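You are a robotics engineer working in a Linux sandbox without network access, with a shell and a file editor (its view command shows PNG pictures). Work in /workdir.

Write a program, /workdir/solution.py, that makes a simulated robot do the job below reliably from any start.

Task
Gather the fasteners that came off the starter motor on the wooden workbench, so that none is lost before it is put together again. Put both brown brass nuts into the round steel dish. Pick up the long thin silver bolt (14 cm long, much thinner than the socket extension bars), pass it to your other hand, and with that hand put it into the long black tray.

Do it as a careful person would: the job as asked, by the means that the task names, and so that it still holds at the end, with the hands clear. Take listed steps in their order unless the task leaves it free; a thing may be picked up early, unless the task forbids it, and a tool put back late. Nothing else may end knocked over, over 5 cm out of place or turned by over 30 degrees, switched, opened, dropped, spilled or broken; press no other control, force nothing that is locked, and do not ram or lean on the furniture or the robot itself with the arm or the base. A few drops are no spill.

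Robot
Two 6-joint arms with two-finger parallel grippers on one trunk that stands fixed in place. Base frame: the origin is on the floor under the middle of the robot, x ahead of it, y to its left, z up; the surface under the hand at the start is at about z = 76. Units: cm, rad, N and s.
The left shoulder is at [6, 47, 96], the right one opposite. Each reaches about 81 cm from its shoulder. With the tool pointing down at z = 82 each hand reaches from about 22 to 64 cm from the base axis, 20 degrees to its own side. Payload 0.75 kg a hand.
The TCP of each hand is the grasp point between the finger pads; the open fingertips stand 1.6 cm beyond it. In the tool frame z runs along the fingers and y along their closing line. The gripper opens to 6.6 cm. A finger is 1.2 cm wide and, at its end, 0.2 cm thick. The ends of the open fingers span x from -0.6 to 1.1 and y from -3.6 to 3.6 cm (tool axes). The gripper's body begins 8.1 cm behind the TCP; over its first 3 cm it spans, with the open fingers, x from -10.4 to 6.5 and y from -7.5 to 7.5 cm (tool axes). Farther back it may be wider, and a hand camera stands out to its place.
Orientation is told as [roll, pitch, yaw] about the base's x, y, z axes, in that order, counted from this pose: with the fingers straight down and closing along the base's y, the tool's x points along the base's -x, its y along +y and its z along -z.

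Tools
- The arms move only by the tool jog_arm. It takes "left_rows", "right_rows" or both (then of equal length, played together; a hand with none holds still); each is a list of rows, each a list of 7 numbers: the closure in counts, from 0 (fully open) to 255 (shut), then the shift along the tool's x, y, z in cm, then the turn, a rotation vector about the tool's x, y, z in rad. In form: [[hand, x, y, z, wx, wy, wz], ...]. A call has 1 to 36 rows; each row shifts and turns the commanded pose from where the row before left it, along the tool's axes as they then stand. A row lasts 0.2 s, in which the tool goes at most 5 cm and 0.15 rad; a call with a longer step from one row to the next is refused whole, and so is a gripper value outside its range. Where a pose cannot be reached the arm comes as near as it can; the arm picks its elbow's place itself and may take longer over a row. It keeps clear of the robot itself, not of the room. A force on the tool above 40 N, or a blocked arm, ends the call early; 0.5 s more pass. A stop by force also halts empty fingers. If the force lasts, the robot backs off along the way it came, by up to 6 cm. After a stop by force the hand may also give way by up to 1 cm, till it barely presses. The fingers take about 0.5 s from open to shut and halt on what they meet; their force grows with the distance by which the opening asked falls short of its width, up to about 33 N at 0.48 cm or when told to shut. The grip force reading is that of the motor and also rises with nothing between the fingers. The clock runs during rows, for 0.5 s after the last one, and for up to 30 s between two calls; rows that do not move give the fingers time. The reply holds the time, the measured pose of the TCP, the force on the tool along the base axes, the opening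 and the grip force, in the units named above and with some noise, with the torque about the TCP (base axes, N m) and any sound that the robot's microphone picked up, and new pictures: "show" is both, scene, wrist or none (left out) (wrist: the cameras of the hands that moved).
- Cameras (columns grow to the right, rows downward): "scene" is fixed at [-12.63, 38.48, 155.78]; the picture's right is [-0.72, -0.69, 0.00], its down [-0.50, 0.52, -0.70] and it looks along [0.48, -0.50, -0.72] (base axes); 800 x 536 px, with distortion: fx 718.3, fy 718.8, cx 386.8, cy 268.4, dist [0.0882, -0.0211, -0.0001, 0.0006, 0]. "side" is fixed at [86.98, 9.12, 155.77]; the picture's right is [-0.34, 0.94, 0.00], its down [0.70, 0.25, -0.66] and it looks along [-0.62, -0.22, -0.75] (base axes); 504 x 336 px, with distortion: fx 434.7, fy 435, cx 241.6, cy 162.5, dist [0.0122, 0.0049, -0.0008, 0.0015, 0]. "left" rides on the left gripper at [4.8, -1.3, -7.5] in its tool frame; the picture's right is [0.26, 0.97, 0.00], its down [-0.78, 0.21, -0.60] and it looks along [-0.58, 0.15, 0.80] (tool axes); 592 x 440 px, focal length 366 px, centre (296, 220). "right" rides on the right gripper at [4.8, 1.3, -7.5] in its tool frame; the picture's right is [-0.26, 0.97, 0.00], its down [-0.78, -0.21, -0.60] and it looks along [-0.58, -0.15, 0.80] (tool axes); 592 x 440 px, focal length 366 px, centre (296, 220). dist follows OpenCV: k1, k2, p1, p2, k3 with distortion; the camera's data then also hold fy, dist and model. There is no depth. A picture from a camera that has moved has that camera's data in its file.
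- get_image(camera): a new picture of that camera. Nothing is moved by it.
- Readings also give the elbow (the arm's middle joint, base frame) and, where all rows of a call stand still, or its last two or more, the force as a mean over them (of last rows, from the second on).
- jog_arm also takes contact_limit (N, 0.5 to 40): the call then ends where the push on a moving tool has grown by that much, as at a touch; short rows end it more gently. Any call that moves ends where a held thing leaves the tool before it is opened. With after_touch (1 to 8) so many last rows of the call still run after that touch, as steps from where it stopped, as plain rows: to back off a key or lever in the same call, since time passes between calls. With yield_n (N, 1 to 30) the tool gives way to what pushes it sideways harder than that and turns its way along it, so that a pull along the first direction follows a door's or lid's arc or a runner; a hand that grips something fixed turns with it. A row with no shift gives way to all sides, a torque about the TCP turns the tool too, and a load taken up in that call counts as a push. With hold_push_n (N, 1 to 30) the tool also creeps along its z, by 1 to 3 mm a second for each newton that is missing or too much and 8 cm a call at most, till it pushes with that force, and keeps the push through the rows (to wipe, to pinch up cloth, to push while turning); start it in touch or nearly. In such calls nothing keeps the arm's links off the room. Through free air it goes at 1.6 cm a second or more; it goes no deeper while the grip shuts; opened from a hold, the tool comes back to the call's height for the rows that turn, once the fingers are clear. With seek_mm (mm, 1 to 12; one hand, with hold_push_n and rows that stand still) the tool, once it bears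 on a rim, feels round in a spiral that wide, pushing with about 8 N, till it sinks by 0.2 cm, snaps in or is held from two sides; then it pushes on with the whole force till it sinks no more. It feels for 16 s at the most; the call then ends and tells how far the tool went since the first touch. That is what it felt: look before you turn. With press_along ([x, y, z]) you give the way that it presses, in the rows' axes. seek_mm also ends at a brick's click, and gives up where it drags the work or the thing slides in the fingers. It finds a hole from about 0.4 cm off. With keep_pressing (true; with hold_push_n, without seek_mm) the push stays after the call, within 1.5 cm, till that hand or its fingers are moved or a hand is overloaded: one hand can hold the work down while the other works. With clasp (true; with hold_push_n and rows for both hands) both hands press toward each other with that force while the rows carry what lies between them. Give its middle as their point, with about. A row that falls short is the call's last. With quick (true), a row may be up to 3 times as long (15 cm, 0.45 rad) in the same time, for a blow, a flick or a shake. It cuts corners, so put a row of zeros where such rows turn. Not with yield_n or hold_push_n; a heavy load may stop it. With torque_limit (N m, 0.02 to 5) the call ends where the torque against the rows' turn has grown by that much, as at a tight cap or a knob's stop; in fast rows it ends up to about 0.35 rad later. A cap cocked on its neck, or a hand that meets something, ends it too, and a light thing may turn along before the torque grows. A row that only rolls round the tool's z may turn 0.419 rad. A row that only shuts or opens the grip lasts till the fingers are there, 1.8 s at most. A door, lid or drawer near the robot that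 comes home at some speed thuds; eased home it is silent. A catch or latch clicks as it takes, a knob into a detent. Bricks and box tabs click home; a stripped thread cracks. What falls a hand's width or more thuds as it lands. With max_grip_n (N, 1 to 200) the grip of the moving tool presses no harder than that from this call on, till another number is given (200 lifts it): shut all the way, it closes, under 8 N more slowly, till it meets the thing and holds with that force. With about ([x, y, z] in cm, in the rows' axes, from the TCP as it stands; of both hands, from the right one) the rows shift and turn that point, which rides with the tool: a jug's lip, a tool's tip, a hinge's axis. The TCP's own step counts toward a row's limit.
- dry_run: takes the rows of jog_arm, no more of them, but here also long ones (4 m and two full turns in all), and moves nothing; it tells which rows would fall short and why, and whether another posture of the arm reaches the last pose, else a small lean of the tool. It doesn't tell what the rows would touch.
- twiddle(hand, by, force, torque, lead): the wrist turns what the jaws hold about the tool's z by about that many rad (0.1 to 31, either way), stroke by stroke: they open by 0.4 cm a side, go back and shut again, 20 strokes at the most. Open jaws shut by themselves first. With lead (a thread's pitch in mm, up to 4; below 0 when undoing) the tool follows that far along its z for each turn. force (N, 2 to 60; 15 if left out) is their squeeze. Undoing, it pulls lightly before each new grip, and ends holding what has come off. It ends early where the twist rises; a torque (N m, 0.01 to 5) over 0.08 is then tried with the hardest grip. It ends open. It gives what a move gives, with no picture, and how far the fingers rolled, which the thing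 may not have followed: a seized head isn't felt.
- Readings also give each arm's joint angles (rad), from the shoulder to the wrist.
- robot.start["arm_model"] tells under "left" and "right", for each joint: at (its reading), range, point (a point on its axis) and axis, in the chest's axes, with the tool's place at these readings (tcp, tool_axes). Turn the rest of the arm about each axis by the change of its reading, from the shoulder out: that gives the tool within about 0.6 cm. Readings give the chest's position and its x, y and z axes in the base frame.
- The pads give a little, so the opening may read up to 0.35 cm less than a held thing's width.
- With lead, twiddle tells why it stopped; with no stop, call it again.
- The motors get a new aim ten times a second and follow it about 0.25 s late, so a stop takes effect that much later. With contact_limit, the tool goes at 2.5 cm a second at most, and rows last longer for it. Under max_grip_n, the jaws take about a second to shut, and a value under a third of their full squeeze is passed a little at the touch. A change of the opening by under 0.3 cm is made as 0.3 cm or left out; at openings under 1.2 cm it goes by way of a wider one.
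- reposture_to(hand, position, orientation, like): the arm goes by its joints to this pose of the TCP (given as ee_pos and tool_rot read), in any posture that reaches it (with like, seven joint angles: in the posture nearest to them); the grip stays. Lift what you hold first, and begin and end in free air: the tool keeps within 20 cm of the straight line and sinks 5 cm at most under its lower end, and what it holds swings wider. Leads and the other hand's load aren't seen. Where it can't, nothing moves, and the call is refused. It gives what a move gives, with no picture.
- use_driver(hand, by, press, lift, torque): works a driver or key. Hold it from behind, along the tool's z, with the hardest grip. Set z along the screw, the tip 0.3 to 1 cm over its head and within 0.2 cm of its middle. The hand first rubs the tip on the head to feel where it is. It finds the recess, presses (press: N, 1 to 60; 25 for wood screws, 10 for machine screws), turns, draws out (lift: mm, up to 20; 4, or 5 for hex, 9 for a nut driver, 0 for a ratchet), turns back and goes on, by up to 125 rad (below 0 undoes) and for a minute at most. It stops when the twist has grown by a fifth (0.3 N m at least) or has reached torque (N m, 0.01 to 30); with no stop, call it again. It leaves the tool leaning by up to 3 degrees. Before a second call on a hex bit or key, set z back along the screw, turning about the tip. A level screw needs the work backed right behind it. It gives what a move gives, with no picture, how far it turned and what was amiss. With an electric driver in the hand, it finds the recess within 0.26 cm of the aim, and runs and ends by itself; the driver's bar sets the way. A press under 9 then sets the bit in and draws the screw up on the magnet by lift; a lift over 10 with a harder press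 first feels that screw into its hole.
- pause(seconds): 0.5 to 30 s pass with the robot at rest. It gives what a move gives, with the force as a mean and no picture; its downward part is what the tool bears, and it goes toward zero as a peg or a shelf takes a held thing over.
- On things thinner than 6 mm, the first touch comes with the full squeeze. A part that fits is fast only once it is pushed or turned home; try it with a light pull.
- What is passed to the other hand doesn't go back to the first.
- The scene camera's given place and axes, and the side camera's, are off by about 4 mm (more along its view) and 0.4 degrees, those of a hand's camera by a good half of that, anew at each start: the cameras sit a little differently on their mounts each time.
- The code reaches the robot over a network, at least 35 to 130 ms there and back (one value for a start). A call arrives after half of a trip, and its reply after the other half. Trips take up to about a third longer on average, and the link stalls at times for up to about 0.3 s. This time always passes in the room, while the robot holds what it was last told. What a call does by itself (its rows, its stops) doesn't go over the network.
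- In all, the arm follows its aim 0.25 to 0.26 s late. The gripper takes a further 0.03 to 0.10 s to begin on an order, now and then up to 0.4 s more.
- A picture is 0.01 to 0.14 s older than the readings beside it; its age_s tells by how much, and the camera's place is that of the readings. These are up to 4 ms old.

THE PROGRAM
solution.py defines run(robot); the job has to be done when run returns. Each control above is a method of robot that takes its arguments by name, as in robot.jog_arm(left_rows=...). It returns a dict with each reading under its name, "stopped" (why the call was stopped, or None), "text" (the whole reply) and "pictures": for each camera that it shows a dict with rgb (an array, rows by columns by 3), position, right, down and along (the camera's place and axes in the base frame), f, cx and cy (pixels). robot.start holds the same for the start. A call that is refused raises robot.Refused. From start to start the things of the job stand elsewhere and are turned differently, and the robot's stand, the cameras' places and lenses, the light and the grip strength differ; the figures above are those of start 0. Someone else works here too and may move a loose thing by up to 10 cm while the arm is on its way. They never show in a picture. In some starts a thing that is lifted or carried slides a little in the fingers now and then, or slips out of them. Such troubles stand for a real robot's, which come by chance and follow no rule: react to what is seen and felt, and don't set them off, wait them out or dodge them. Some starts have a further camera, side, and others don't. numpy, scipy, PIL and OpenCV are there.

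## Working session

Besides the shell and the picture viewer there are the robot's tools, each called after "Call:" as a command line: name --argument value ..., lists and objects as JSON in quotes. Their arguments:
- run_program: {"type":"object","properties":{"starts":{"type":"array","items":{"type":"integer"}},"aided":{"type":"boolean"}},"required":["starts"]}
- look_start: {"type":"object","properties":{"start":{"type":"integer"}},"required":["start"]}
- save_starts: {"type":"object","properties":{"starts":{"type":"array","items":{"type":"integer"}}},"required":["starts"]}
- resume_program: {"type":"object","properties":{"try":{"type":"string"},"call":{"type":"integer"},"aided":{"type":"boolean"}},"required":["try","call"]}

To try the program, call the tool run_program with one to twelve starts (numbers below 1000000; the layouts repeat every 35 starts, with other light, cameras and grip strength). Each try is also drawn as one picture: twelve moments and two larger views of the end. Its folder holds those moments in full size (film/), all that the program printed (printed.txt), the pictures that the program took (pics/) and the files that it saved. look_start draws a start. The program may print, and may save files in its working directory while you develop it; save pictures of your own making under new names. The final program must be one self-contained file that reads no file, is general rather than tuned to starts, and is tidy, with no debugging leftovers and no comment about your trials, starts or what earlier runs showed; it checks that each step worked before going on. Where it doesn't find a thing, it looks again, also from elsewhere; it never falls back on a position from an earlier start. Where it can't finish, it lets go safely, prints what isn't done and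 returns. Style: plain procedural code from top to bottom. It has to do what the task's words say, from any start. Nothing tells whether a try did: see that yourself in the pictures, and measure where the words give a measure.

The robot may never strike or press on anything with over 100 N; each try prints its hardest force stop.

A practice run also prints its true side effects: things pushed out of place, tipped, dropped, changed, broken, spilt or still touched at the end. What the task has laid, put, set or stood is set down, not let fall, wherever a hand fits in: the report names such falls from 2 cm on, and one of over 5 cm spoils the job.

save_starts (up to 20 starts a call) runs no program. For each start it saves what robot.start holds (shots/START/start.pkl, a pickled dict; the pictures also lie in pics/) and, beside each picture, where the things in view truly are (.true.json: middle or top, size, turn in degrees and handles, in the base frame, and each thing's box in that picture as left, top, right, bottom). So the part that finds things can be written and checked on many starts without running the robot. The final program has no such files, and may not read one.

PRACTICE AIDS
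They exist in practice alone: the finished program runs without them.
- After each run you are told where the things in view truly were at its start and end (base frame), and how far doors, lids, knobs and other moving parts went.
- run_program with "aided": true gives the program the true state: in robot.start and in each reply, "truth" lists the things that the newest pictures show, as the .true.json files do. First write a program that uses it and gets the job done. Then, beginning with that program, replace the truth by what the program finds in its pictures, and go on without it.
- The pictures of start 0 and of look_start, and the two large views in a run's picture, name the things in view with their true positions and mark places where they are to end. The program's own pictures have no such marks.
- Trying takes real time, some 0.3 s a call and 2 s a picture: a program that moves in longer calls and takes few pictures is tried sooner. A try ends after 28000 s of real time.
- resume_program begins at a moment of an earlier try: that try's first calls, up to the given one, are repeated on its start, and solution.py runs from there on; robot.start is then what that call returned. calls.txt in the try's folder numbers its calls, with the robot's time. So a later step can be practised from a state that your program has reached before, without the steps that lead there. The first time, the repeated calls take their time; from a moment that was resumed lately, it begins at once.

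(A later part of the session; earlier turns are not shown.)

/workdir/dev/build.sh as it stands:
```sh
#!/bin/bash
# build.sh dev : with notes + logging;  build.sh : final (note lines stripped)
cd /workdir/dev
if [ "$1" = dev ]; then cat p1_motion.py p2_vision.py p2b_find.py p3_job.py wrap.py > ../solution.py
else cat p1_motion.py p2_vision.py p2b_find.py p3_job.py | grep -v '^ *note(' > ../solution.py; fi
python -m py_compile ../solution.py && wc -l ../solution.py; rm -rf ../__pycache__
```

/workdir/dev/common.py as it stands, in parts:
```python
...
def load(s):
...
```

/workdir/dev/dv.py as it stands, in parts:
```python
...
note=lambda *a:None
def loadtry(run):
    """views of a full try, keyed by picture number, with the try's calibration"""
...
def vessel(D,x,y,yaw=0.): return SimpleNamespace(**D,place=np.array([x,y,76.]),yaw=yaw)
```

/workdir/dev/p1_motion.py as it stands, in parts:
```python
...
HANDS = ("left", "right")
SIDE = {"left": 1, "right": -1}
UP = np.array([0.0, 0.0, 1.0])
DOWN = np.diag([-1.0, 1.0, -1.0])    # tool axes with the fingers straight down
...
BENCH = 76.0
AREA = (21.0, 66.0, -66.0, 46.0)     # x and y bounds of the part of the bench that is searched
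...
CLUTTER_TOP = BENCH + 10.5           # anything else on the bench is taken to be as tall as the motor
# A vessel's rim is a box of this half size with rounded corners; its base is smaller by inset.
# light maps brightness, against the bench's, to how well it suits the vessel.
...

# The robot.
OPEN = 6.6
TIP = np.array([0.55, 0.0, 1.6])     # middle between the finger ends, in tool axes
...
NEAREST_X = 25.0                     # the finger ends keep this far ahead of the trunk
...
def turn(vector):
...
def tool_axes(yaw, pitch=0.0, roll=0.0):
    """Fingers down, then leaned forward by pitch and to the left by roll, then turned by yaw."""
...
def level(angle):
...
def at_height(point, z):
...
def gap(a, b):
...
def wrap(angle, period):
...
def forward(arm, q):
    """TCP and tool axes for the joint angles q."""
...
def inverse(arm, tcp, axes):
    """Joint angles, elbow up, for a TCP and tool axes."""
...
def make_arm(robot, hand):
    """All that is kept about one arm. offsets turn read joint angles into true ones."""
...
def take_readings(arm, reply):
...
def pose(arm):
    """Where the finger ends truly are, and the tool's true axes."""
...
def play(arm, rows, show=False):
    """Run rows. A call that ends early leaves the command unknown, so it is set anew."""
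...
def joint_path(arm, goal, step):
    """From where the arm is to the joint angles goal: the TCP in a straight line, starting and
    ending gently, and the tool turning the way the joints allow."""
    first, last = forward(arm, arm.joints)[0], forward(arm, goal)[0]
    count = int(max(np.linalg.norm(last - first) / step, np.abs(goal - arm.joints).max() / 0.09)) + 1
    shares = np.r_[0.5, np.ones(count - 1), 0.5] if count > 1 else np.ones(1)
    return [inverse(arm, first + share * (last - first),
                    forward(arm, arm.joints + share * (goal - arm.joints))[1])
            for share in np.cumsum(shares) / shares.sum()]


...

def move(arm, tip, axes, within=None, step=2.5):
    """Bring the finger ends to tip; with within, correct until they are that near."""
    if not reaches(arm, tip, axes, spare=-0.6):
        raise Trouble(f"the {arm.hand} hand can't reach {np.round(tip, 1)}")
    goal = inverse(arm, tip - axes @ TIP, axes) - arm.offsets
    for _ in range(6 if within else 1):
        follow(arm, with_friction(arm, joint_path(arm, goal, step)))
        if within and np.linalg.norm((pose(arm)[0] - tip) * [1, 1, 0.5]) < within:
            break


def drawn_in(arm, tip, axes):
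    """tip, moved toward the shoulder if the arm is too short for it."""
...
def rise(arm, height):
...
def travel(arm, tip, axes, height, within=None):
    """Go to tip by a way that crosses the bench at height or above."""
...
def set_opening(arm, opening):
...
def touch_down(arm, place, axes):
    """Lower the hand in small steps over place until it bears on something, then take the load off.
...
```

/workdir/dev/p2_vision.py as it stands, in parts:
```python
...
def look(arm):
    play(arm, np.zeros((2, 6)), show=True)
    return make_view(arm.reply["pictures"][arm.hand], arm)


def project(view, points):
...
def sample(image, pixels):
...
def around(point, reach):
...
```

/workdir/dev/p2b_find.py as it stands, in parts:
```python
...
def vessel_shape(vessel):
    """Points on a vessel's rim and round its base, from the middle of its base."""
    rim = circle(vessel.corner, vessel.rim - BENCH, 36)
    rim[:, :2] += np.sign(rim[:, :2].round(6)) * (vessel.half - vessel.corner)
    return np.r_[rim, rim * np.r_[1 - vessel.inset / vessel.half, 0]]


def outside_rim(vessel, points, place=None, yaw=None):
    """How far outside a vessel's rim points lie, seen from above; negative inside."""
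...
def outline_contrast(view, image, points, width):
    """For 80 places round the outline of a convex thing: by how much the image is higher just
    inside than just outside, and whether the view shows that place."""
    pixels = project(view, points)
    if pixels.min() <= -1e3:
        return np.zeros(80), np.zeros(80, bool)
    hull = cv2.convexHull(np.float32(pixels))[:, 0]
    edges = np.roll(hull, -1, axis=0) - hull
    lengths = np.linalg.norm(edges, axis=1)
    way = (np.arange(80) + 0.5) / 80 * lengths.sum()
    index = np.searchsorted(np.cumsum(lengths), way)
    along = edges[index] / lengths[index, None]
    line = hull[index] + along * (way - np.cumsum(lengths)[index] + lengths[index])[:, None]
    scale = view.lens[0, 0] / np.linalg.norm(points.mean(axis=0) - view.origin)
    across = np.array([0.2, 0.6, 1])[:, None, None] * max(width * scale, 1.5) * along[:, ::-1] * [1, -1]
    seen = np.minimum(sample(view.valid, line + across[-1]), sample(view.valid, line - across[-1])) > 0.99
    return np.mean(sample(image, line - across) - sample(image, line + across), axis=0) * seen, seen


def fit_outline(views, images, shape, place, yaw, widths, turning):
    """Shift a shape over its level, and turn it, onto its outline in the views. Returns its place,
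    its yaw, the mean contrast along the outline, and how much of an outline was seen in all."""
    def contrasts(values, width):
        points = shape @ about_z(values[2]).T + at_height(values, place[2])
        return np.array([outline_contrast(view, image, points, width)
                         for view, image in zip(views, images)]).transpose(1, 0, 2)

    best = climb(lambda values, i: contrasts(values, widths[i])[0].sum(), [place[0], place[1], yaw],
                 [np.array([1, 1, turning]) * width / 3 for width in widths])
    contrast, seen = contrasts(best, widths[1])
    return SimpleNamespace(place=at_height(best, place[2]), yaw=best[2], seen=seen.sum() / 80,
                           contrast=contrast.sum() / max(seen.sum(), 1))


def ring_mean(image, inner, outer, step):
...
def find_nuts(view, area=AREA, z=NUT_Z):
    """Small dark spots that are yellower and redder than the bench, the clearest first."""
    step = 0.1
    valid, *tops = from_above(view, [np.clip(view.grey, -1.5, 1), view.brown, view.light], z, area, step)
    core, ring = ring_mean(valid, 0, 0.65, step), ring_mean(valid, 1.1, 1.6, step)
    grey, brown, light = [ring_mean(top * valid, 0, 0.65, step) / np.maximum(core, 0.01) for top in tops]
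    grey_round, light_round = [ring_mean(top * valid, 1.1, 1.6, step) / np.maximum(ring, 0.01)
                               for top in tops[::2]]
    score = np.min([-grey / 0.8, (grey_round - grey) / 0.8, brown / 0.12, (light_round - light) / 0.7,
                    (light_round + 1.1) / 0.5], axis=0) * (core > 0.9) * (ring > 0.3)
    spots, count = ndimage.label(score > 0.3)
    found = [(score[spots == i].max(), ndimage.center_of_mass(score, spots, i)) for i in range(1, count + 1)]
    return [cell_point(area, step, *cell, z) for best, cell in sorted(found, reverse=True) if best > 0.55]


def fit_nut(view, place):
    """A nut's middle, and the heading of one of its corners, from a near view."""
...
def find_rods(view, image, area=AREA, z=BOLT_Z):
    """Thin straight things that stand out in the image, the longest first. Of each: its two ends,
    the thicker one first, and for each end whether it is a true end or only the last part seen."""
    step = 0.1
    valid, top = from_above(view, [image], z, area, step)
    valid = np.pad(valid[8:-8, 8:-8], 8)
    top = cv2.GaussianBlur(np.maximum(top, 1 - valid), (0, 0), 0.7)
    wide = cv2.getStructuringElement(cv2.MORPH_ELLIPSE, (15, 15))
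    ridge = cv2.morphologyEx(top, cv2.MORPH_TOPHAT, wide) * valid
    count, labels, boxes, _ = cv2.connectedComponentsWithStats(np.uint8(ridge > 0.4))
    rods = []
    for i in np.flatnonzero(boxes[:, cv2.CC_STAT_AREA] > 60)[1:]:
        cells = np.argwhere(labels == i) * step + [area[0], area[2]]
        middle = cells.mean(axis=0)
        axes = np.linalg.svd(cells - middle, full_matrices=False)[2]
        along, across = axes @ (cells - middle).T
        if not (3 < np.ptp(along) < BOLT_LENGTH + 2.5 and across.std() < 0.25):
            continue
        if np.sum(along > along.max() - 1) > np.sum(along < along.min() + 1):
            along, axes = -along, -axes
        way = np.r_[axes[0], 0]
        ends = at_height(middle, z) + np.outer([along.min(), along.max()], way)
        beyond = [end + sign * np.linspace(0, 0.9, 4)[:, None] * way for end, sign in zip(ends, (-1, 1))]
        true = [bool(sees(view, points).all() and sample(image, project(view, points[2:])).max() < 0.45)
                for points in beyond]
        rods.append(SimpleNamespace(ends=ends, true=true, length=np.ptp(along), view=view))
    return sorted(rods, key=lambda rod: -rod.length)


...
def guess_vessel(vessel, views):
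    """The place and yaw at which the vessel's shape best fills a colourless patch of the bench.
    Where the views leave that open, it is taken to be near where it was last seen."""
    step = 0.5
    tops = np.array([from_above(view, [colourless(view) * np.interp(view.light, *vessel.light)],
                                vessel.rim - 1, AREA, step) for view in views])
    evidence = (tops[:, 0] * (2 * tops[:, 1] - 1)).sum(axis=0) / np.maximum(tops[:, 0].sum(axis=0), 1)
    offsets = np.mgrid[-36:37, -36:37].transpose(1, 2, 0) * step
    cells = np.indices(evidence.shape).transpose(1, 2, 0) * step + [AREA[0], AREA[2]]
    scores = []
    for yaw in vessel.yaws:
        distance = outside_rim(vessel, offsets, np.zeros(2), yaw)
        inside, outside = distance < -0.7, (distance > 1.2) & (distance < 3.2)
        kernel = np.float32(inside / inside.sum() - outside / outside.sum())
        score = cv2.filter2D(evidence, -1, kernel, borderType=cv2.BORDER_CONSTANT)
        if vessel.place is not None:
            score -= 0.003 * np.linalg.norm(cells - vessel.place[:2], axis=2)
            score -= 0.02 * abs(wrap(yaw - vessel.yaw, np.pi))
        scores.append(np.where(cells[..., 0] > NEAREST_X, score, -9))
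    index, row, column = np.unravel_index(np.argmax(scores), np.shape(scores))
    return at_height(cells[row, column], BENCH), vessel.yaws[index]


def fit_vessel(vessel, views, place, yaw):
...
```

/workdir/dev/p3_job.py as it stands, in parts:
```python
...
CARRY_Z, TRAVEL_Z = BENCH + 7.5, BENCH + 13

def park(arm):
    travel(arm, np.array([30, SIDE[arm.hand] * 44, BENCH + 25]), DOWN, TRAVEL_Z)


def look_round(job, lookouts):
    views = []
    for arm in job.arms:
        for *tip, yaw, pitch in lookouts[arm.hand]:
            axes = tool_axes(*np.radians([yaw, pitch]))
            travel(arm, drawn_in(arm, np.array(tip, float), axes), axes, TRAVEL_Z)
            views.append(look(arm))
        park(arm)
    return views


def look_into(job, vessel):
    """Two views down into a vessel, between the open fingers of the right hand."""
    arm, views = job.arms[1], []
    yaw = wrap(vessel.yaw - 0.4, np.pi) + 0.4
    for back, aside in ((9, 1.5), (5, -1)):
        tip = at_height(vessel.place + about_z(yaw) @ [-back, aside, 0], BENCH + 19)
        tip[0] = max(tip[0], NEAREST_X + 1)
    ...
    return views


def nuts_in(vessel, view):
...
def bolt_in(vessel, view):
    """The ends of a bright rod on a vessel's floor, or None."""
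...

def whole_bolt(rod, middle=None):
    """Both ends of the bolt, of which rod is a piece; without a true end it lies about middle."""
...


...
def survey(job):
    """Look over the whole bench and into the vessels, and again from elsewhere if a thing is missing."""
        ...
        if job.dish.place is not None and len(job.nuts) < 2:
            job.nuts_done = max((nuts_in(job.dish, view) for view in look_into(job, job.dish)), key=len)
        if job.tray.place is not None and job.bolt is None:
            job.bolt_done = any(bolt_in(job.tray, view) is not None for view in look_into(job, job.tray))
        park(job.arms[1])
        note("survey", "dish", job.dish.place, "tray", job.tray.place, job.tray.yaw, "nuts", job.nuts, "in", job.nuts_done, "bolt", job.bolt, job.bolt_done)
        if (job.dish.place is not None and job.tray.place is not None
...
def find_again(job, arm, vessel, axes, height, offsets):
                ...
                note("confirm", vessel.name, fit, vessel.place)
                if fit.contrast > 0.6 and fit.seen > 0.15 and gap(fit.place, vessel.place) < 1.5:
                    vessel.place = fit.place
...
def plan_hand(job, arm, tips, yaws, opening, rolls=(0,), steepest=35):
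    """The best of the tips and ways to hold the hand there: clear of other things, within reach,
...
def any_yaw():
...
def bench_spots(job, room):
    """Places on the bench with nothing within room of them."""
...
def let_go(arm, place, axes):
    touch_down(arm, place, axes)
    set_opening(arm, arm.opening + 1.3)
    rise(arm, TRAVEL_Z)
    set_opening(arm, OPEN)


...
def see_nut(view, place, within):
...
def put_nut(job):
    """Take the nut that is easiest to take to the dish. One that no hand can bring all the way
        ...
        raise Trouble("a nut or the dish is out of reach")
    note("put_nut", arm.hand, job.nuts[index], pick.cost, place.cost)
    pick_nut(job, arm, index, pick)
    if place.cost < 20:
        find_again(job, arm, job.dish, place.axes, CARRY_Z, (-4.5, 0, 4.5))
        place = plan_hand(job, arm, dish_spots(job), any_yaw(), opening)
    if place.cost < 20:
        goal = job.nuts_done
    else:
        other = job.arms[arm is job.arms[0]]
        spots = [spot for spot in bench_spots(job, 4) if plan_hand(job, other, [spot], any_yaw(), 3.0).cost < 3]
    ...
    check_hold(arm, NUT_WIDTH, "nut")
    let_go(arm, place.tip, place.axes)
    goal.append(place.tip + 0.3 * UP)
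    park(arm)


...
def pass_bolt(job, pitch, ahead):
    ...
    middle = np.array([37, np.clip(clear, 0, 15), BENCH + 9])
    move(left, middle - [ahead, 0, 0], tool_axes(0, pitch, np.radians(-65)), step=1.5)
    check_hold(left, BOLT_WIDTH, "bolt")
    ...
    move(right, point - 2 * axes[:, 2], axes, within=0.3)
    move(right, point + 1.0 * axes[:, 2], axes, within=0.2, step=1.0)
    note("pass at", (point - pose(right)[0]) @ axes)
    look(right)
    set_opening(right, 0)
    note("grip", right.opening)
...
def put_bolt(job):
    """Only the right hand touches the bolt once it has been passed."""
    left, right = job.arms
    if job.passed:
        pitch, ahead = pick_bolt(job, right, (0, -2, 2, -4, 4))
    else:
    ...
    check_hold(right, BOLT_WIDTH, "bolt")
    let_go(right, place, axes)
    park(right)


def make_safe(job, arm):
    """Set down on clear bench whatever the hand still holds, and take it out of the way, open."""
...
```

View /workdir/dev/a.png

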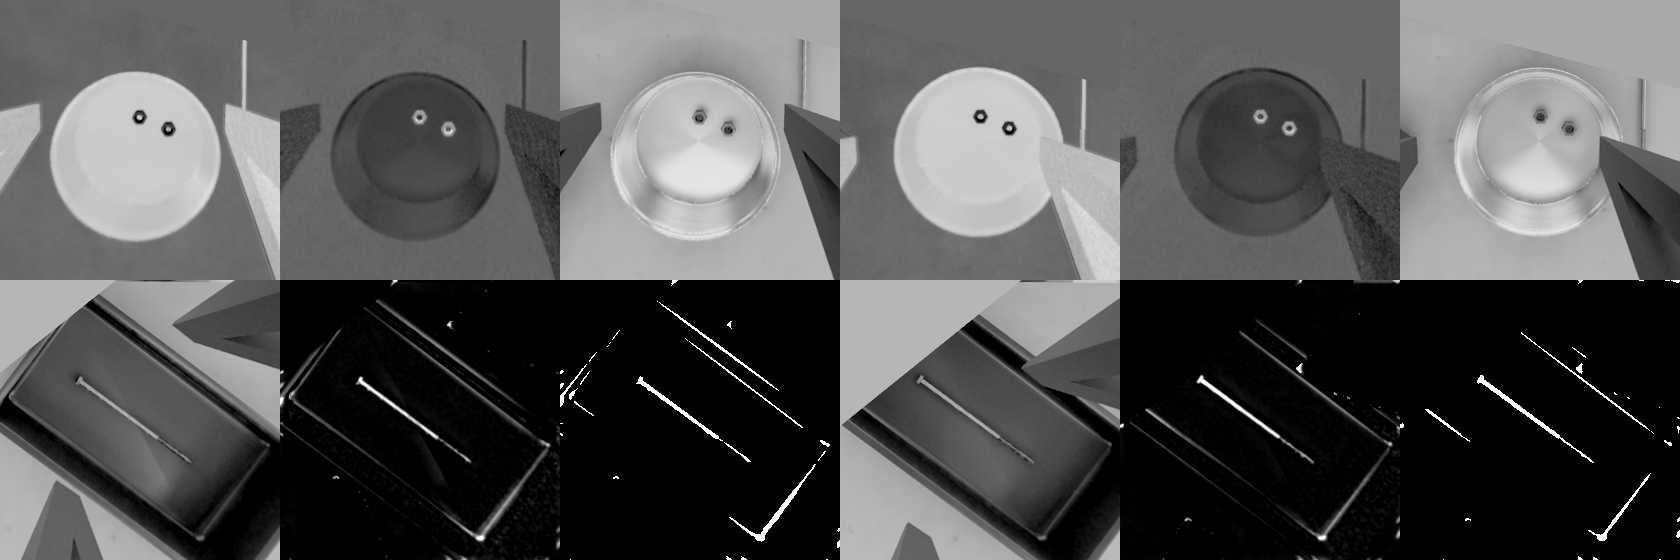

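```bash
cd /workdir && python - <<'EOF'
p='dev/p1_motion.py'; s=open(p).read()
a=s.index("# A vessel's rim"); b=s.index('# The robot.')
s=s[:a]+'''# A vessel's rim is a box of this half size with rounded corners, and its base is smaller by inset.
# skirt is how much of its outer wall shows: the dish's mirrors the bench. light maps brightness,
# against the bench's, to how well it suits the vessel.
DISH = dict(name="dish", half=np.array([7.4, 7.4]), corner=7.4, inset=1.9, skirt=0.0, rim=BENCH + 4.2,
            floor=BENCH + 1.4, yaws=np.zeros(1), light=([-1.4, -0.6], [0, 1]))
TRAY = dict(name="tray", half=np.array([12.5, 6.5]), corner=1.3, inset=1.0, skirt=5.6, rim=BENCH + 5.6,
            floor=BENCH + 0.4, yaws=np.arange(24) * np.pi / 24, light=([-0.3, 0.2], [1, 0]))

'''+s[b:]
s=s.replace("def move(arm, tip, axes, within=None, step=2.5):","def move(arm, tip, axes, within=None):")
s=s.replace("""    goal = inverse(arm, tip - axes @ TIP, axes) - arm.offsets
    for _ in range(6 if within else 1):""","""    goal = inverse(arm, tip - axes @ TIP, axes) - arm.offsets
    step = 4.5 if arm.closure == 0 else 2.5
    for _ in range(6 if within else 1):""")
s=s.replace("np.abs(goal - arm.joints).max() / 0.09)) + 1","np.abs(goal - arm.joints).max() / 0.13)) + 1")
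open(p,'w').write(s)

p='dev/p2_vision.py'; s=open(p).read()
s=s.replace("play(arm, np.zeros((2, 6)), show=True)","play(arm, np.zeros((1, 6)), show=True)")
open(p,'w').write(s)

p='dev/p2b_find.py'; s=open(p).read()
s=s.replace('''    """Points on a vessel's rim and round its base, from the middle of its base."""''','''    """Points that span a vessel's outline, from the middle of its base."""''')
s=s.replace("return np.r_[rim, rim * np.r_[1 - vessel.inset / vessel.half, 0]]","return np.r_[rim, rim * np.r_[1 - vessel.inset / vessel.half, 1] - vessel.skirt * UP]")
a=s.index("    pixels = project(view, points)\n    if pixels.min()"); b=s.index("def fit_outline")
s=s[:a]+'''    z = points[:, 2].max()
    rays = points - view.origin
    flat = view.origin + rays * (z - view.origin[2]) / rays[:, 2:]
    hull = flat[cv2.convexHull(np.float32(flat[:, :2]), returnPoints=False)[:, 0]]
    edges = np.roll(hull, -1, axis=0) - hull
    lengths = np.linalg.norm(edges, axis=1)
    way = (np.arange(80) + 0.5) / 80 * lengths.sum()
    index = np.searchsorted(np.cumsum(lengths), way)
    along = edges[index] / lengths[index, None]
    line = hull[index] + along * (way - np.cumsum(lengths)[index] + lengths[index])[:, None]
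    across = np.array([0.2, 0.6, 1])[:, None, None] * width * np.cross(along, UP)
    inside, outside = project(view, line - across), project(view, line + across)
    seen = np.minimum(sample(view.valid, inside), sample(view.valid, outside)) > 0.99
    contrast = (sample(image, inside) - sample(image, outside)) * seen
    return contrast.mean(axis=0), seen.mean(axis=0)


'''+s[b:]
s=s.replace("""    core, ring = ring_mean(valid, 0, 0.65, step), ring_mean(valid, 1.1, 1.6, step)
    grey, brown, light = [ring_mean(top * valid, 0, 0.65, step) / np.maximum(core, 0.01) for top in tops]
""","""    core, ring = ring_mean(valid, 0.25, 0.65, step), ring_mean(valid, 1.1, 1.6, step)
    grey, brown, light = [ring_mean(top * valid, 0.25, 0.65, step) / np.maximum(core, 0.01) for top in tops]
""")
s=s.replace("""    score = np.min([-grey / 0.8, (grey_round - grey) / 0.8, brown / 0.12, (light_round - light) / 0.7,
                    (light_round + 1.1) / 0.5], axis=0) * (core > 0.9) * (ring > 0.3)""","""    on_steel = np.clip(grey_round, 0, 1)
    score = np.min([(0.4 * on_steel - grey) / 0.8, (grey_round - grey) / 0.8, (brown + 0.03 * on_steel) / 0.12,
                    (light_round - light) / 0.6, (light_round + 1.3) / 0.6], axis=0) * (core > 0.9) * (ring > 0.3)""")
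s=s.replace("cv2.GaussianBlur(np.maximum(top, 1 - valid), (0, 0), 0.7)","cv2.GaussianBlur(np.where(valid > 0, top, 1), (0, 0), 0.7)")
s=s.replace("vessel.rim - 1, AREA, step)","vessel.rim - vessel.skirt / 5, AREA, step)")
open(p,'w').write(s)

p='dev/p3_job.py'; s=open(p).read()
a=s.index('def look_into'); b=s.index('def whole_bolt')
s=s[:a]+'''def nuts_in(dish, view):
    nuts = find_nuts(view, around(dish.place, 10), dish.floor + 0.3)
    return [nut for nut in nuts if outside_rim(dish, nut) < -dish.inset]


def bolts_in(tray, view):
    """The bright rods on the tray's floor, clear of the gleaming edges round it."""
    return [rod for rod in find_rods(view, view.light, around(tray.place, 16), tray.floor + 0.3)
            if rod.length > 5 and outside_rim(tray, rod.ends.mean(axis=0)) < -2.7]


def look_into(job, vessel, things_in, count):
    """What lies in a vessel, seen between the open fingers of the right hand, from up to three
    places until count things are found."""
    arm, found = job.arms[1], []
    for back, spin in ((8, 0), (4, 0.3), (6, -0.6)):
        yaw = wrap(vessel.yaw - 0.4, np.pi) + 0.4 + spin
        tip, axes = at_height(vessel.place - back * level(yaw), BENCH + 19), tool_axes(yaw, -0.1)
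        tip[0] = max(tip[0], NEAREST_X + 1)
        travel(arm, drawn_in(arm, tip, axes), axes, TRAVEL_Z)
        found = max(found, things_in(vessel, look(arm)), key=len)
        if len(found) >= count:
            break
    return found


'''+s[b:]
s=s.replace("""            job.nuts_done = max((nuts_in(job.dish, view) for view in look_into(job, job.dish)), key=len)
""","""            job.nuts_done = look_into(job, job.dish, nuts_in, 2 - len(job.nuts))
""")
s=s.replace("""any(bolt_in(job.tray, view) is not None for view in look_into(job, job.tray))""","""bool(look_into(job, job.tray, bolts_in, 1))""")
s=s.replace("""def park(arm):
    travel(arm, np.array([30, SIDE[arm.hand] * 44, BENCH + 25]), DOWN, TRAVEL_Z)
""","""def park(arm):
    tip = np.array([27, SIDE[arm.hand] * 42, BENCH + 25])
    if gap(pose(arm)[0], tip) > 3:
        travel(arm, tip, DOWN, TRAVEL_Z)
""")
s=s.replace("""    touch_down(arm, place, axes)
    set_opening(arm, arm.opening + 1.3)
    rise(arm, TRAVEL_Z)
    set_opening(arm, OPEN)
""","""    \"\"\"Set down what the hand holds, draw back along the fingers and look at it.\"\"\"
    touch_down(arm, place, axes)
    set_opening(arm, arm.opening + 1.3)
    move(arm, drawn_in(arm, place - 11 * axes[:, 2], axes), axes)
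    set_opening(arm, OPEN)
    return look(arm)
""")
s=s.replace("""    note("put_nut", arm.hand, job.nuts[index], pick.cost, place.cost)
""","""    note("put_nut", arm.hand, job.nuts[index], pick.cost, place.cost)
    other = job.arms[arm is job.arms[0]]
    park(other)
""")
s=s.replace("""    if place.cost < 20:
        goal = job.nuts_done
    else:
        other = job.arms[arm is job.arms[0]]
        spots = [spot for spot in bench_spots(job, 4) if plan_hand(job, other, [spot], any_yaw(), 3.0).cost < 3]
        goal, place = job.nuts, plan_hand(job, arm, spots, any_yaw(), opening)
""","""    into_dish = place.cost < 20
    if not into_dish:
        spots = [spot for spot in bench_spots(job, 4) if plan_hand(job, other, [spot], any_yaw(), 3.0).cost < 3]
        place = plan_hand(job, arm, spots, any_yaw(), opening)
""")
s=s.replace("""    let_go(arm, place.tip, place.axes)
    goal.append(place.tip + 0.3 * UP)
    park(arm)
""","""    nut = see_nut(let_go(arm, place.tip, place.axes), place.tip + 0.3 * UP, 2.0)
    note("set", nut)
    (job.nuts_done if into_dish else job.nuts).append(nut.place)
""")
s=s.replace("""    if job.passed:
        pitch""","""    park(left if job.passed else right)
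    if job.passed:
        pitch""")
s=s.replace("""    let_go(right, place, axes)
    park(right)
""","""    view = let_go(right, place, axes)
    job.bolt_done = bool(bolts_in(tray, view) or look_into(job, tray, bolts_in, 1))
""")
s=s.replace(", step=1.5)",")").replace(", step=1.0)",")")
s=s.replace("    look(right)\n    set_opening(right, 0)","    set_opening(right, 0)")
a=s.index('    park(job.arms[1])\n    for attempts_left')
s=s[:a]+'''    for attempts_left in range(5, -1, -1):
        try:
            survey(job)
            nuts_to_do = job.nuts and len(job.nuts_done) < 2 and job.dish.place is not None
            bolt_to_do = job.bolt is not None and job.tray.place is not None
            if not attempts_left or not (nuts_to_do or bolt_to_do):
                break
            for _ in range(4):
                if nuts_to_do and job.nuts and len(job.nuts_done) < 2:
                    put_nut(job)
            if bolt_to_do:
                put_bolt(job)
            park(job.arms[0])
            if job.dish.place is not None:
                job.nuts_done = look_into(job, job.dish, nuts_in, 2)
            park(job.arms[1])
            if len(job.nuts_done) >= 2 and job.bolt_done:
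                break
        except (Trouble, robot.Refused) as trouble:
            print("Starting over:", trouble)
            note("TROUBLE", trouble)
            for arm in job.arms[::-1]:
                try:
                    make_safe(job, arm)
                except (Trouble, robot.Refused) as trouble:
                    print("While clearing the hands:", trouble)
    if len(job.nuts_done) < 2:
        print(f"Not done: only {len(job.nuts_done)} of the 2 nuts seen in the dish.")
    if not job.bolt_done:
        print("Not done: the bolt wasn't seen in the tray.")
    if len(job.nuts_done) >= 2 and job.bolt_done:
        print("Done: both nuts are in the dish and the bolt is in the tray.")
'''
s=s.replace("""    views = []
    for arm in job.arms:
        for *tip""","""    views = []
    park(job.arms[1])
    for arm in job.arms:
        for *tip""")
s=s.replace("""        park(arm)
    return views
""","""        if arm is job.arms[0]:
            park(arm)
    return views
""")
s=s.replace("""        park(job.arms[1])
        note("survey\"""","""        note("survey\"""")
open(p,'w').write(s)
EOF
cat > dev/t4.py <<'EOF'
exec(open('/workdir/dev/dv.py').read())
log,A,V=loadtry('009_start0')
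dish=vessel(DISH,37.5,-1.4); tray=vessel(TRAY,36.6,-27.3,0.93)
for n in (151,153,264,267,269): print(n,nuts_in(dish,V[n]))
for n in (271,273,303): print(n,[(r.ends.ravel(),r.length) for r in bolts_in(tray,V[n])])
f=lambda x:(x.place[:2],round(float(x.yaw),2),round(float(x.seen),2),round(float(x.contrast),2))
for n in (50,79,219,221,223,230): v=dish if n<100 else tray; print(n,f(fit_vessel(v,[V[n]],v.place,v.yaw)))
for n in (33,45,68): print(n,[f(fit_nut(V[n],p)) for p in find_nuts(V[n])])
for n,v in V.items(): print(n,len(find_nuts(v)),end='; ')
EOF
python dev/t4.py; python dev/t3.py | grep -v '^  '
```

```text
151 [array([36.37,  1.4 , 77.7 ]), array([35.18, -1.49, 77.7 ])]
153 [array([36.29,  1.48, 77.7 ]), array([35.11, -1.39, 77.7 ])]
264 [array([36.36,  1.6 , 77.7 ]), array([35.19, -1.23, 77.7 ])]
267 [array([36.35,  1.37, 77.7 ]), array([35.16, -1.51, 77.7 ])]
269 [array([36.28,  1.51, 77.7 ]), array([35.1 , -1.37, 77.7 ])]
271 [(array([ 32.49, -33.54,  76.7 ,  38.67, -25.15,  76.7 ]), np.float64(10.419205818644027))]
273 [(array([ 32.36, -33.49,  76.7 ,  40.81, -22.  ,  76.7 ]), np.float64(14.257733059659103))]
303 [(array([ 32.32, -33.51,  76.7 ,  40.74, -22.03,  76.7 ]), np.float64(14.241101082306592))]
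50 (array([38.  , -1.33]), 0.0, 0.23, 0.76)
79 (array([37.5, -1.4]), 0.0, 0.0, 0.0)
219 (array([ 37.  , -26.97]), 0.92, 0.25, 0.9)
221 (array([ 36.93, -26.63]), 0.94, 0.02, 0.41)
223 (array([ 36.6 , -28.03]), 0.95, 0.16, 0.63)
230 (array([ 37.  , -27.73]), 0.93, 0.16, 0.67)
33 [(array([30.17, 10.4 ]), 1.15, 1.0, 0.96)]
45 [(array([30.23, 10.29]), 1.12, 1.0, 0.8)]
68 [(array([44.6 , 17.42]), 1.05, 1.0, 0.96)]
4 0; 6 2; 9 2; 12 1; 16 0; 18 0; 21 1; 23 2; 26 1; 33 1; 45 1; 50 2; 68 1; 79 1; 84 3; 105 0; 127 0; 129 0; 132 2; 134 0; 138 0; 140 1; 142 2; 145 2; 147 2; 151 2; 153 2; 157 0; 159 0; 161 0; 164 0; 167 0; 170 0; 172 0; 174 0; 178 2; 180 2; 185 0; 202 0; 206 1; 210 0; 219 0; 221 0; 223 0; 226 0; 228 0; 230 0; 245 0; 247 0; 249 2; 252 0; 255 0; 257 1; 259 2; 261 2; 264 2; 267 2; 269 2; 271 1; 273 0; 277 0; 279 0; 281 0; 283 0; 287 0; 289 0; 291 0; 293 0; 297 2; 299 2; 301 0; 303 0; 11 4.2 [42.27  1.73 76.  ] [ 39.37 -27.    76.  ] 157.0 [array([53.55, 20.47, 76.3 ]), array([40.31, 26.52, 76.3 ])] [33.1  14.24 76.3  47.1  14.15 76.3 ]
13 3.6 [ 31.4  -13.63  76.  ] [ 36.6  -36.67  76.  ] 165.0 [array([52.06, 16.15, 76.3 ]), array([52.14, 19.51, 76.3 ])] [33.05  4.58 76.3  47.05  4.77 76.3 ]
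15 3.7 [ 43.77 -16.93  76.  ] [ 35.6  -50.43  76.  ] 140.0 [array([43.2 , -0.49, 76.3 ]), array([ 31.07, -10.39,  76.3 ])] [32.45 -6.22 76.3  46.45 -6.49 76.3 ]
24 3.6 [49.27 -3.17 76.  ] [ 34.   -11.93  76.  ] 88.0 [array([41.92, 19.84, 76.3 ]), array([50.14, 12.49, 76.3 ])] [37.35  8.68 76.3  51.35  8.75 76.3 ]
47 3.5 [ 36.63 -19.17  76.  ] [ 40.03 -41.93  76.  ] 2.0 [array([50.38, 12.45, 76.3 ]), array([39.29, 20.65, 76.3 ])] [32.6   3.86 76.3  46.6   3.65 76.3 ]
61 3.4 [ 33.6  -20.43  76.  ] [ 34.47 -45.43  76.  ] 118.0 [array([36.85, 12.45, 76.3 ]), array([44.7 , -2.02, 76.3 ])] [32.4  -5.62 76.3  46.4  -5.82 76.3 ]
[True, True, True, True]
[True, True, True, True]
[True, True, True, True, True]
[True, True, True, True]
```

```bash
cd /workdir && sed -i 's/fit.contrast > 0.6 and fit.seen > 0.15/fit.contrast > 0.6 and fit.seen > 0.1/' dev/p3_job.py && dev/build.sh dev
```

```text
1115 ../solution.py
```

Call:
run_program --starts '[15,7,47,24]'

```text
start 15: the program ran to its end; ended at 348 s after 247 calls; force stops 6, the hardest at 40 N; side effects: none; picture: runs/010_start15/film.png
truly, at the start (base frame, cm): terminal nut middle [31.6, -10.1, 76.3], turned -21.0 degrees; steel parts dish middle [44.5, -16.7, 78.1], turned 174.0 degrees; terminal nut middle [43.7, -0.1, 76.3], turned 151.0 degrees; 5 mm through bolt middle [40.0, -6.0, 76.3], turned -90.0 degrees; black tray top [36.0, -49.2, 76.4], turned -41.0 degrees; pinion middle [58.2, 3.9, 81.4], turned to 0.0 degrees (shut 0.0, open 360.0); parts tray middle [36.0, -49.2, 78.8], turned -41.0 degrees; starter motor middle [67.7, -2.4, 79.6], turned -117.0 degrees; left case latch middle [55.8, -36.7, 76.5], turned to 0.0 degrees (shut -90.0, open 0.0); black hex key middle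 [68.9, -14.3, 76.2], turned 2.0 degrees; swivel adapter's drive middle [62.0, -37.5, 78.0], turned to 0.0 degrees (shut -40.0, open 40.0); swivel block middle [62.0, -36.5, 78.0], turned to -0.0 degrees (shut -40.0, open 40.0); swivel adapter middle [62.0, -35.6, 78.0], turned -180.0 degrees; right case latch middle [55.8, -56.0, 76.5], turned to 0.0 degrees (shut -90.0, open 0.0)
truly, at the end (base frame, cm): terminal nut middle [47.5, -18.6, 77.7], turned -44.0 degrees; steel parts dish middle [44.5, -16.7, 78.1], turned 174.0 degrees; terminal nut middle [43.7, -0.1, 76.3], turned 151.0 degrees; 5 mm through bolt middle [40.0, -6.0, 76.3], turned -90.0 degrees; black tray top [36.0, -49.2, 76.4], turned -41.0 degrees; pinion middle [58.2, 3.9, 81.4], turned to 0.0 degrees (shut 0.0, open 360.0); left case latch middle [55.8, -36.7, 76.5], turned to 0.0 degrees (shut -90.0, open 0.0); swivel adapter middle [62.0, -35.6, 78.0], turned -180.0 degrees; starter motor middle [67.7, -2.4, 79.6], turned -117.0 degrees; swivel block middle [62.0, -36.5, 78.0], turned to -0.0 degrees (shut -40.0, open 40.0); swivel adapter's drive middle [62.0, -37.5, 78.0], turned to 0.0 degrees (shut -40.0, open 40.0); parts tray middle [36.0, -49.2, 78.8], turned -41.0 degrees; black hex key middle [68.9, -14.3, 76.2], turned 2.0 degrees; small hex key middle [72.5, -15.6, 76.6], turned -134.0 degrees; drive adapter middle [69.7, -31.5, 76.9], turned -112.0 degrees; tee bar head middle [64.5, -40.4, 77.9], slid to -0.0 (shut -4.9, open 4.9)
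truly, parts that move: pinion turns from 0 (shut) to 360 (open) degrees: 0 at the start, 0 to 0 on the way, 0 at the end; left case latch turns from -90 (shut) to 0 (open) degrees: 0 at the start, 0 to 0 on the way, 0 at the end; swivel adapter's drive turns from -40 (shut) to 40 (open) degrees: 0 at the start, 0 to 0 on the way, 0 at the end; swivel block turns from -40 (shut) to 40 (open) degrees: -0 at the start, -0 to -0 on the way, -0 at the end; right case latch turns from -90 (shut) to 0 (open) degrees: 0 at the start, 0 to 0 on the way, 0 at the end; tee bar head slides from -49 (shut) to 49 (open) mm: -0 at the start, -0 to -0 on the way, -0 at the end
Starting over: stopped in row 1 (right hand): the force on the tool passed its limit at 40 N (the readings are from after the stop); the commanded pose is now the measured one
Starting over: stopped in row 1 (right hand): the force on the tool passed its limit at 40 N (the readings are from after the stop); the commanded pose is now the measured one
Starting over: stopped in row 1 (right hand): the force on the tool passed its limit at 40 N (the readings are from after the stop); the commanded pose is now the measured one
While clearing the hands: stopped in row 2 (right hand): the force on the tool passed its limit at 40 N (the readings are from after the stop); the commanded pose is now the measured one
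Starting over: stopped in row 1 (right hand): the force on the tool passed its limit at 40 N (the readings are from after the stop); the commanded pose is now the measured one
Starting over: stopped in row 1 (right hand): the force on the tool passed its limit at 40 N (the readings are from after the stop); the commanded pose is now the measured one
Not done: only 1 of the 2 nuts seen in the dish.
Not done: the bolt wasn't seen in the tray.

start 7: the program ran to its end; ended at 260 s after 194 calls; force stops 2, the hardest at 40 N; side effects: through bolt is still touched; picture: runs/010_start7/film.png
truly, at the start (base frame, cm): terminal nut middle [27.6, 6.9, 76.3], turned -103.0 degrees; steel parts dish middle [35.3, -5.6, 78.1], turned 89.0 degrees; terminal nut middle [47.4, -2.0, 76.3], turned 159.0 degrees; 5 mm through bolt middle [40.0, 4.0, 76.3], turned -90.0 degrees; black tray top [39.7, -37.1, 76.4], turned -150.0 degrees; parts tray middle [39.7, -37.1, 78.8], turned -150.0 degrees; left case latch middle [55.8, -26.7, 76.5], turned to 0.0 degrees (shut -90.0, open 0.0); pinion middle [58.2, 13.9, 81.4], turned to 0.0 degrees (shut 0.0, open 360.0); swivel adapter middle [62.0, -25.6, 78.0], turned -180.0 degrees; swivel block middle [62.0, -26.5, 78.0], turned to -0.0 degrees (shut -40.0, open 40.0); swivel adapter's drive middle [62.0, -27.5, 78.0], turned to 0.0 degrees (shut -40.0, open 40.0); tee bar head middle [64.5, -30.4, 77.9], slid to -0.0 (shut -4.9, open 4.9); sliding tee bar middle [64.8, -30.4, 78.0], turned -180.0 degrees; starter motor middle [67.7, 7.6, 79.6], turned -117.0 degrees; right case latch middle [55.8, -46.0, 76.5], turned to 0.0 degrees (shut -90.0, open 0.0); long extension bar middle [66.8, -31.8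, 78.0], turned 0.0 degrees
truly, at the end (base frame, cm): terminal nut middle [33.6, -2.8, 77.7], turned -90.0 degrees; steel parts dish middle [35.3, -5.6, 78.1], turned 89.0 degrees; terminal nut middle [32.3, -5.9, 77.7], turned 150.0 degrees; 5 mm through bolt middle [33.0, -41.1, 96.0], turned 99.0 degrees; black tray top [39.7, -37.0, 76.4], turned -150.0 degrees; parts tray middle [39.7, -37.0, 78.8], turned -150.0 degrees; right case latch middle [55.8, -46.0, 76.5], turned to 0.0 degrees (shut -90.0, open 0.0); left case latch middle [55.8, -26.7, 76.5], turned to 0.0 degrees (shut -90.0, open 0.0); swivel adapter's drive middle [62.0, -27.5, 78.0], turned to 0.0 degrees (shut -40.0, open 40.0); swivel adapter middle [62.0, -25.6, 78.0], turned -180.0 degrees; tee bar head middle [64.5, -30.4, 77.9], slid to -0.0 (shut -4.9, open 4.9); sliding tee bar middle [64.8, -30.4, 78.0], turned -180.0 degrees; long extension bar middle [66.8, -31.8, 78.0], turned 0.0 degrees; 12 mm deep socket middle [68.3, -44.7, 78.1], turned 0.0 degrees; ratchet middle [70.0, -32.0, 78.0], turned -90.0 degrees; 11 mm deep socket middle [71.1, -44.7, 78.0], turned 0.0 degrees
truly, parts that move: left case latch turns from -90 (shut) to 0 (open) degrees: 0 at the start, 0 to 0 on the way, 0 at the end; pinion turns from 0 (shut) to 360 (open) degrees: 0 at the start, 0 to 0 on the way, 0 at the end; swivel block turns from -40 (shut) to 40 (open) degrees: -0 at the start, -0 to -0 on the way, -0 at the end; swivel adapter's drive turns from -40 (shut) to 40 (open) degrees: 0 at the start, 0 to 0 on the way, 0 at the end; tee bar head slides from -49 (shut) to 49 (open) mm: -0 at the start, -0 to -0 on the way, -0 at the end; right case latch turns from -90 (shut) to 0 (open) degrees: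 0 at the start, 0 to 0 on the way, 0 at the end; ratchet reversing lever turns from -25 (shut) to 0 (open) degrees: -25 at the start, -25 to -25 on the way, -25 at the end
Starting over: stopped in row 1 (right hand): the force on the tool passed its limit at 40 N (the readings are from after the stop); the commanded pose is now the measured one
While clearing the hands: stopped in row 1 (right hand): the force on the tool passed its limit at 40 N (the readings are from after the stop); the commanded pose is now the measured one
Done: both nuts are in the dish and the bolt is in the tray.

start 47: the program ran to its end; ended at 263 s after 198 calls; force stops 0; side effects: none; picture: runs/010_start47/film.png
truly, at the start (base frame, cm): terminal nut middle [39.6, 20.8, 76.3], turned 162.0 degrees; steel parts dish middle [37.4, -19.0, 78.1], turned 153.0 degrees; terminal nut middle [50.8, 12.8, 76.3], turned -162.0 degrees; 5 mm through bolt middle [40.0, 4.0, 76.3], turned -90.0 degrees; black tray top [41.2, -41.4, 76.4], turned -177.0 degrees; pinion middle [58.2, 13.9, 81.4], turned to 0.0 degrees (shut 0.0, open 360.0); starter motor middle [67.7, 7.6, 79.6], turned -117.0 degrees
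truly, at the end (base frame, cm): terminal nut middle [39.5, -20.5, 77.7], turned 135.0 degrees; steel parts dish middle [37.4, -19.0, 78.1], turned 153.0 degrees; terminal nut middle [35.6, -21.6, 77.7], turned -165.0 degrees; 5 mm through bolt middle [41.4, -41.2, 76.7], turned 91.0 degrees; black tray top [41.2, -41.4, 76.4], turned -177.0 degrees; parts tray middle [41.2, -41.4, 78.8], turned -177.0 degrees; right case latch middle [55.8, -46.0, 76.5], turned to 0.0 degrees (shut -90.0, open 0.0); left case latch middle [55.8, -26.7, 76.5], turned to 0.0 degrees (shut -90.0, open 0.0); swivel adapter's drive middle [62.0, -27.5, 78.0], turned to 0.0 degrees (shut -40.0, open 40.0); swivel block middle [62.0, -26.5, 78.0], turned to -0.0 degrees (shut -40.0, open 40.0); swivel adapter middle [62.0, -25.6, 78.0], turned -180.0 degrees
truly, parts that move: pinion turns from 0 (shut) to 360 (open) degrees: 0 at the start, 0 to 0 on the way, 0 at the end; right case latch turns from -90 (shut) to 0 (open) degrees: 0 at the start, 0 to 0 on the way, 0 at the end; left case latch turns from -90 (shut) to 0 (open) degrees: 0 at the start, 0 to 0 on the way, 0 at the end; swivel adapter's drive turns from -40 (shut) to 40 (open) degrees: 0 at the start, 0 to 0 on the way, 0 at the end; swivel block turns from -40 (shut) to 40 (open) degrees: -0 at the start, -0 to -0 on the way, -0 at the end; tee bar head slides from -49 (shut) to 49 (open) mm: -0 at the start, -0 to -0 on the way, -0 at the end; ratchet reversing lever turns from -25 (shut) to 0 (open) degrees: -25 at the start, -25 to -25 on the way, -25 at the end
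Done: both nuts are in the dish and the bolt is in the tray.

start 24: the program ran to its end; ended at 264 s after 192 calls; force stops 0; side effects: none; picture: runs/010_start24/film.png
truly, at the start (base frame, cm): terminal nut middle [50.8, 12.8, 76.3], turned -22.0 degrees; steel parts dish middle [50.0, -3.0, 78.1], turned -90.0 degrees; terminal nut middle [42.5, 20.1, 76.3], turned 87.0 degrees; 5 mm through bolt middle [45.0, 9.0, 76.3], turned -90.0 degrees; black tray top [34.3, -12.2, 76.4], turned 88.0 degrees; parts tray middle [34.3, -12.2, 78.8], turned 88.0 degrees; left case latch middle [60.8, -21.7, 76.5], turned to 0.0 degrees (shut -90.0, open 0.0); swivel adapter middle [67.0, -20.6, 78.0], turned -180.0 degrees; swivel block middle [67.0, -21.5, 78.0], turned to -0.0 degrees (shut -40.0, open 40.0); swivel adapter's drive middle [67.0, -22.5, 78.0], turned to 0.0 degrees (shut -40.0, open 40.0); pinion middle [63.2, 18.9, 81.4], turned to 0.0 degrees (shut 0.0, open 360.0)
truly, at the end (base frame, cm): terminal nut middle [50.8, -1.6, 77.7], turned -30.0 degrees; steel parts dish middle [50.0, -3.0, 78.1], turned -90.0 degrees; terminal nut middle [47.0, -1.3, 77.7], turned 75.0 degrees; 5 mm through bolt middle [34.5, -12.3, 76.7], turned -1.0 degrees; black tray top [34.3, -12.2, 76.4], turned 88.0 degrees; parts tray middle [34.3, -12.2, 78.8], turned 88.0 degrees; right case latch middle [60.8, -41.0, 76.5], turned to 0.0 degrees (shut -90.0, open 0.0)
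truly, parts that move: left case latch turns from -90 (shut) to 0 (open) degrees: 0 at the start, 0 to 0 on the way, 0 at the end; swivel block turns from -40 (shut) to 40 (open) degrees: -0 at the start, -0 to -0 on the way, -0 at the end; swivel adapter's drive turns from -40 (shut) to 40 (open) degrees: 0 at the start, 0 to 0 on the way, 0 at the end; pinion turns from 0 (shut) to 360 (open) degrees: 0 at the start, 0 to 0 on the way, 0 at the end; right case latch turns from -90 (shut) to 0 (open) degrees: 0 at the start, 0 to 0 on the way, 0 at the end; tee bar head slides from -49 (shut) to 49 (open) mm: -0 at the start, -0 to -0 on the way, -0 at the end
Starting over: the bolt isn't in the left hand
Done: both nuts are in the dish and the bolt is in the tray.
```

```bash
cd /workdir && cat > dev/replay.py <<'EOF'
import sys; exec(open('/workdir/dev/dv.py').read())
np.set_printoptions(precision=0,suppress=True,linewidth=220)
log,cal=pickle.load(open(f'/workdir/runs/{sys.argv[1]}/log.pkl','rb'))
rb=SimpleNamespace(start=log[0][2]); A={h:make_arm(rb,h) for h in HANDS}
for h in cal: A[h].offsets=cal[h][0]
C={h:forward(A[h],A[h].joints) for h in HANDS}
f=lambda a,d=0:' '.join(f'{x:.{d}f}' for x in a)
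for i,(n,kw,r) in enumerate(log[1:],1):
    if n=='get_image': continue
    h=kw.get('hand') or ('left' if 'left_rows' in kw else 'right'); a=A[h]; q0=a.joints; c0=inverse(a,*C[h])
    p,R=C[h]; take_readings(a,r)
    if n=='jog_arm' and not r['stopped']:
        for row in kw[h+'_rows']: p=p+R@row[1:4]; R=R@turn(row[4:])
    else: p,R=forward(a,a.joints)
    C[h]=(p,R); c=inverse(a,p,R)
    if int(sys.argv[2])<=i<int(sys.argv[3]): print(i,n[:3],h[0],len(kw.get(h+'_rows',[])),'tip',f(pose(a)[0],2),'| dq',f((a.joints-q0)*1000),'| lag',f((c-a.joints)*1000),'| F',f(r[h+'_wrist_force']),'| w',r[h+'_gripper_width'],'STOP' if r['stopped'] else '')
EOF
grep -n "" runs/010_start15/out.txt | cut -c1-170 | head -24; grep TROUBLE runs/010_start7/out.txt | cut -c1-50
```

```text
1:20 cal left [-0.93 -0.08 -0.08 0.82 -0.82 -0.33]
2:20 cal right [-0.54 -0.21 -0.12 0.88 1.81 1.09]
3:20 survey dish [44.53 -17.13 76.00] tray [35.87 -50.33 76.00] 2.47 nuts [[43.53 -0.45 76.30] [31.40 -10.35 76.30]] in [] bolt [[32.75 -6.21 76.30] [46.75 -6.47 76.30]] 
4:20 put_nut right [31.40 -10.35 76.30] 0.00 0.00
5:23 nut {place=[31.21 -10.21 76.30] yaw=0.67 seen=1.00 contrast=0.98} plan 0.04 [38.62 0.00]
6:33 touch 76.09 off [0.01 0.36 -0.30]
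7:34 grip 1.22
8:37 confirm dish {place=[44.30 -17.17 76.00] yaw=0.00 seen=0.22 contrast=0.89} [44.53 -17.13 76.00]
9:37 place 0.00 [46.90 -18.67 77.40] [15.00 0.00]
10:52 set {place=[47.04 -18.80 77.70] yaw=0.25 seen=1.00 contrast=0.69}
11:52 put_nut right [43.53 -0.45 76.30] 0.12 0.00
12:56 nut {place=[43.33 -0.27 76.30] yaw=-0.50 seen=1.00 contrast=0.97} plan 0.12 [31.35 5.00]
13:62 TROUBLE stopped in row 1 (right hand): the force on the tool passed its limit at 40 N (the readings are from after the stop); the commanded pose is now the measured
14:88 survey dish [44.10 -16.87 76.00] tray [36.00 -50.37 76.00] 2.47 nuts [[43.52 -0.46 76.30] [47.80 -21.32 76.30]] in [] bolt [[32.75 -6.17 76.30] [46.75 -6.46 76.30]]
15:88 put_nut right [43.52 -0.46 76.30] 0.12 0.00
16:91 nut {place=[43.33 -0.26 76.30] yaw=0.55 seen=1.00 contrast=0.96} plan 0.12 [31.46 5.00]
17:102 TROUBLE stopped in row 1 (right hand): the force on the tool passed its limit at 40 N (the readings are from after the stop); the commanded pose is now the measure
18:128 survey dish [44.13 -16.87 76.00] tray [36.00 -50.33 76.00] 2.48 nuts [[43.53 -0.42 76.30] [47.79 -21.08 76.30]] in [] bolt [[32.80 -6.17 76.30] [46.80 -6.42 76.30]
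19:128 put_nut right [43.53 -0.42 76.30] 0.23 0.00
20:131 nut {place=[43.32 -0.32 76.30] yaw=0.52 seen=1.00 contrast=0.97} plan 0.12 [29.97 5.00]
21:139 TROUBLE stopped in row 1 (right hand): the force on the tool passed its limit at 40 N (the readings are from after the stop); the commanded pose is now the measure
22:166 survey dish [44.13 -16.87 76.00] tray [35.70 -50.60 76.00] 2.42 nuts [[43.52 -0.42 76.30] [47.83 -21.23 76.30]] in [] bolt [[32.75 -6.15 76.30] [46.75 -6.42 76.30]
23:166 put_nut right [43.52 -0.42 76.30] 0.12 0.00
24:169 nut {place=[43.34 -0.25 76.30] yaw=-0.50 seen=1.00 contrast=0.94} plan 0.45 [31.35 10.00]
153 TROUBLE stopped in row 1 (right hand): the for
```

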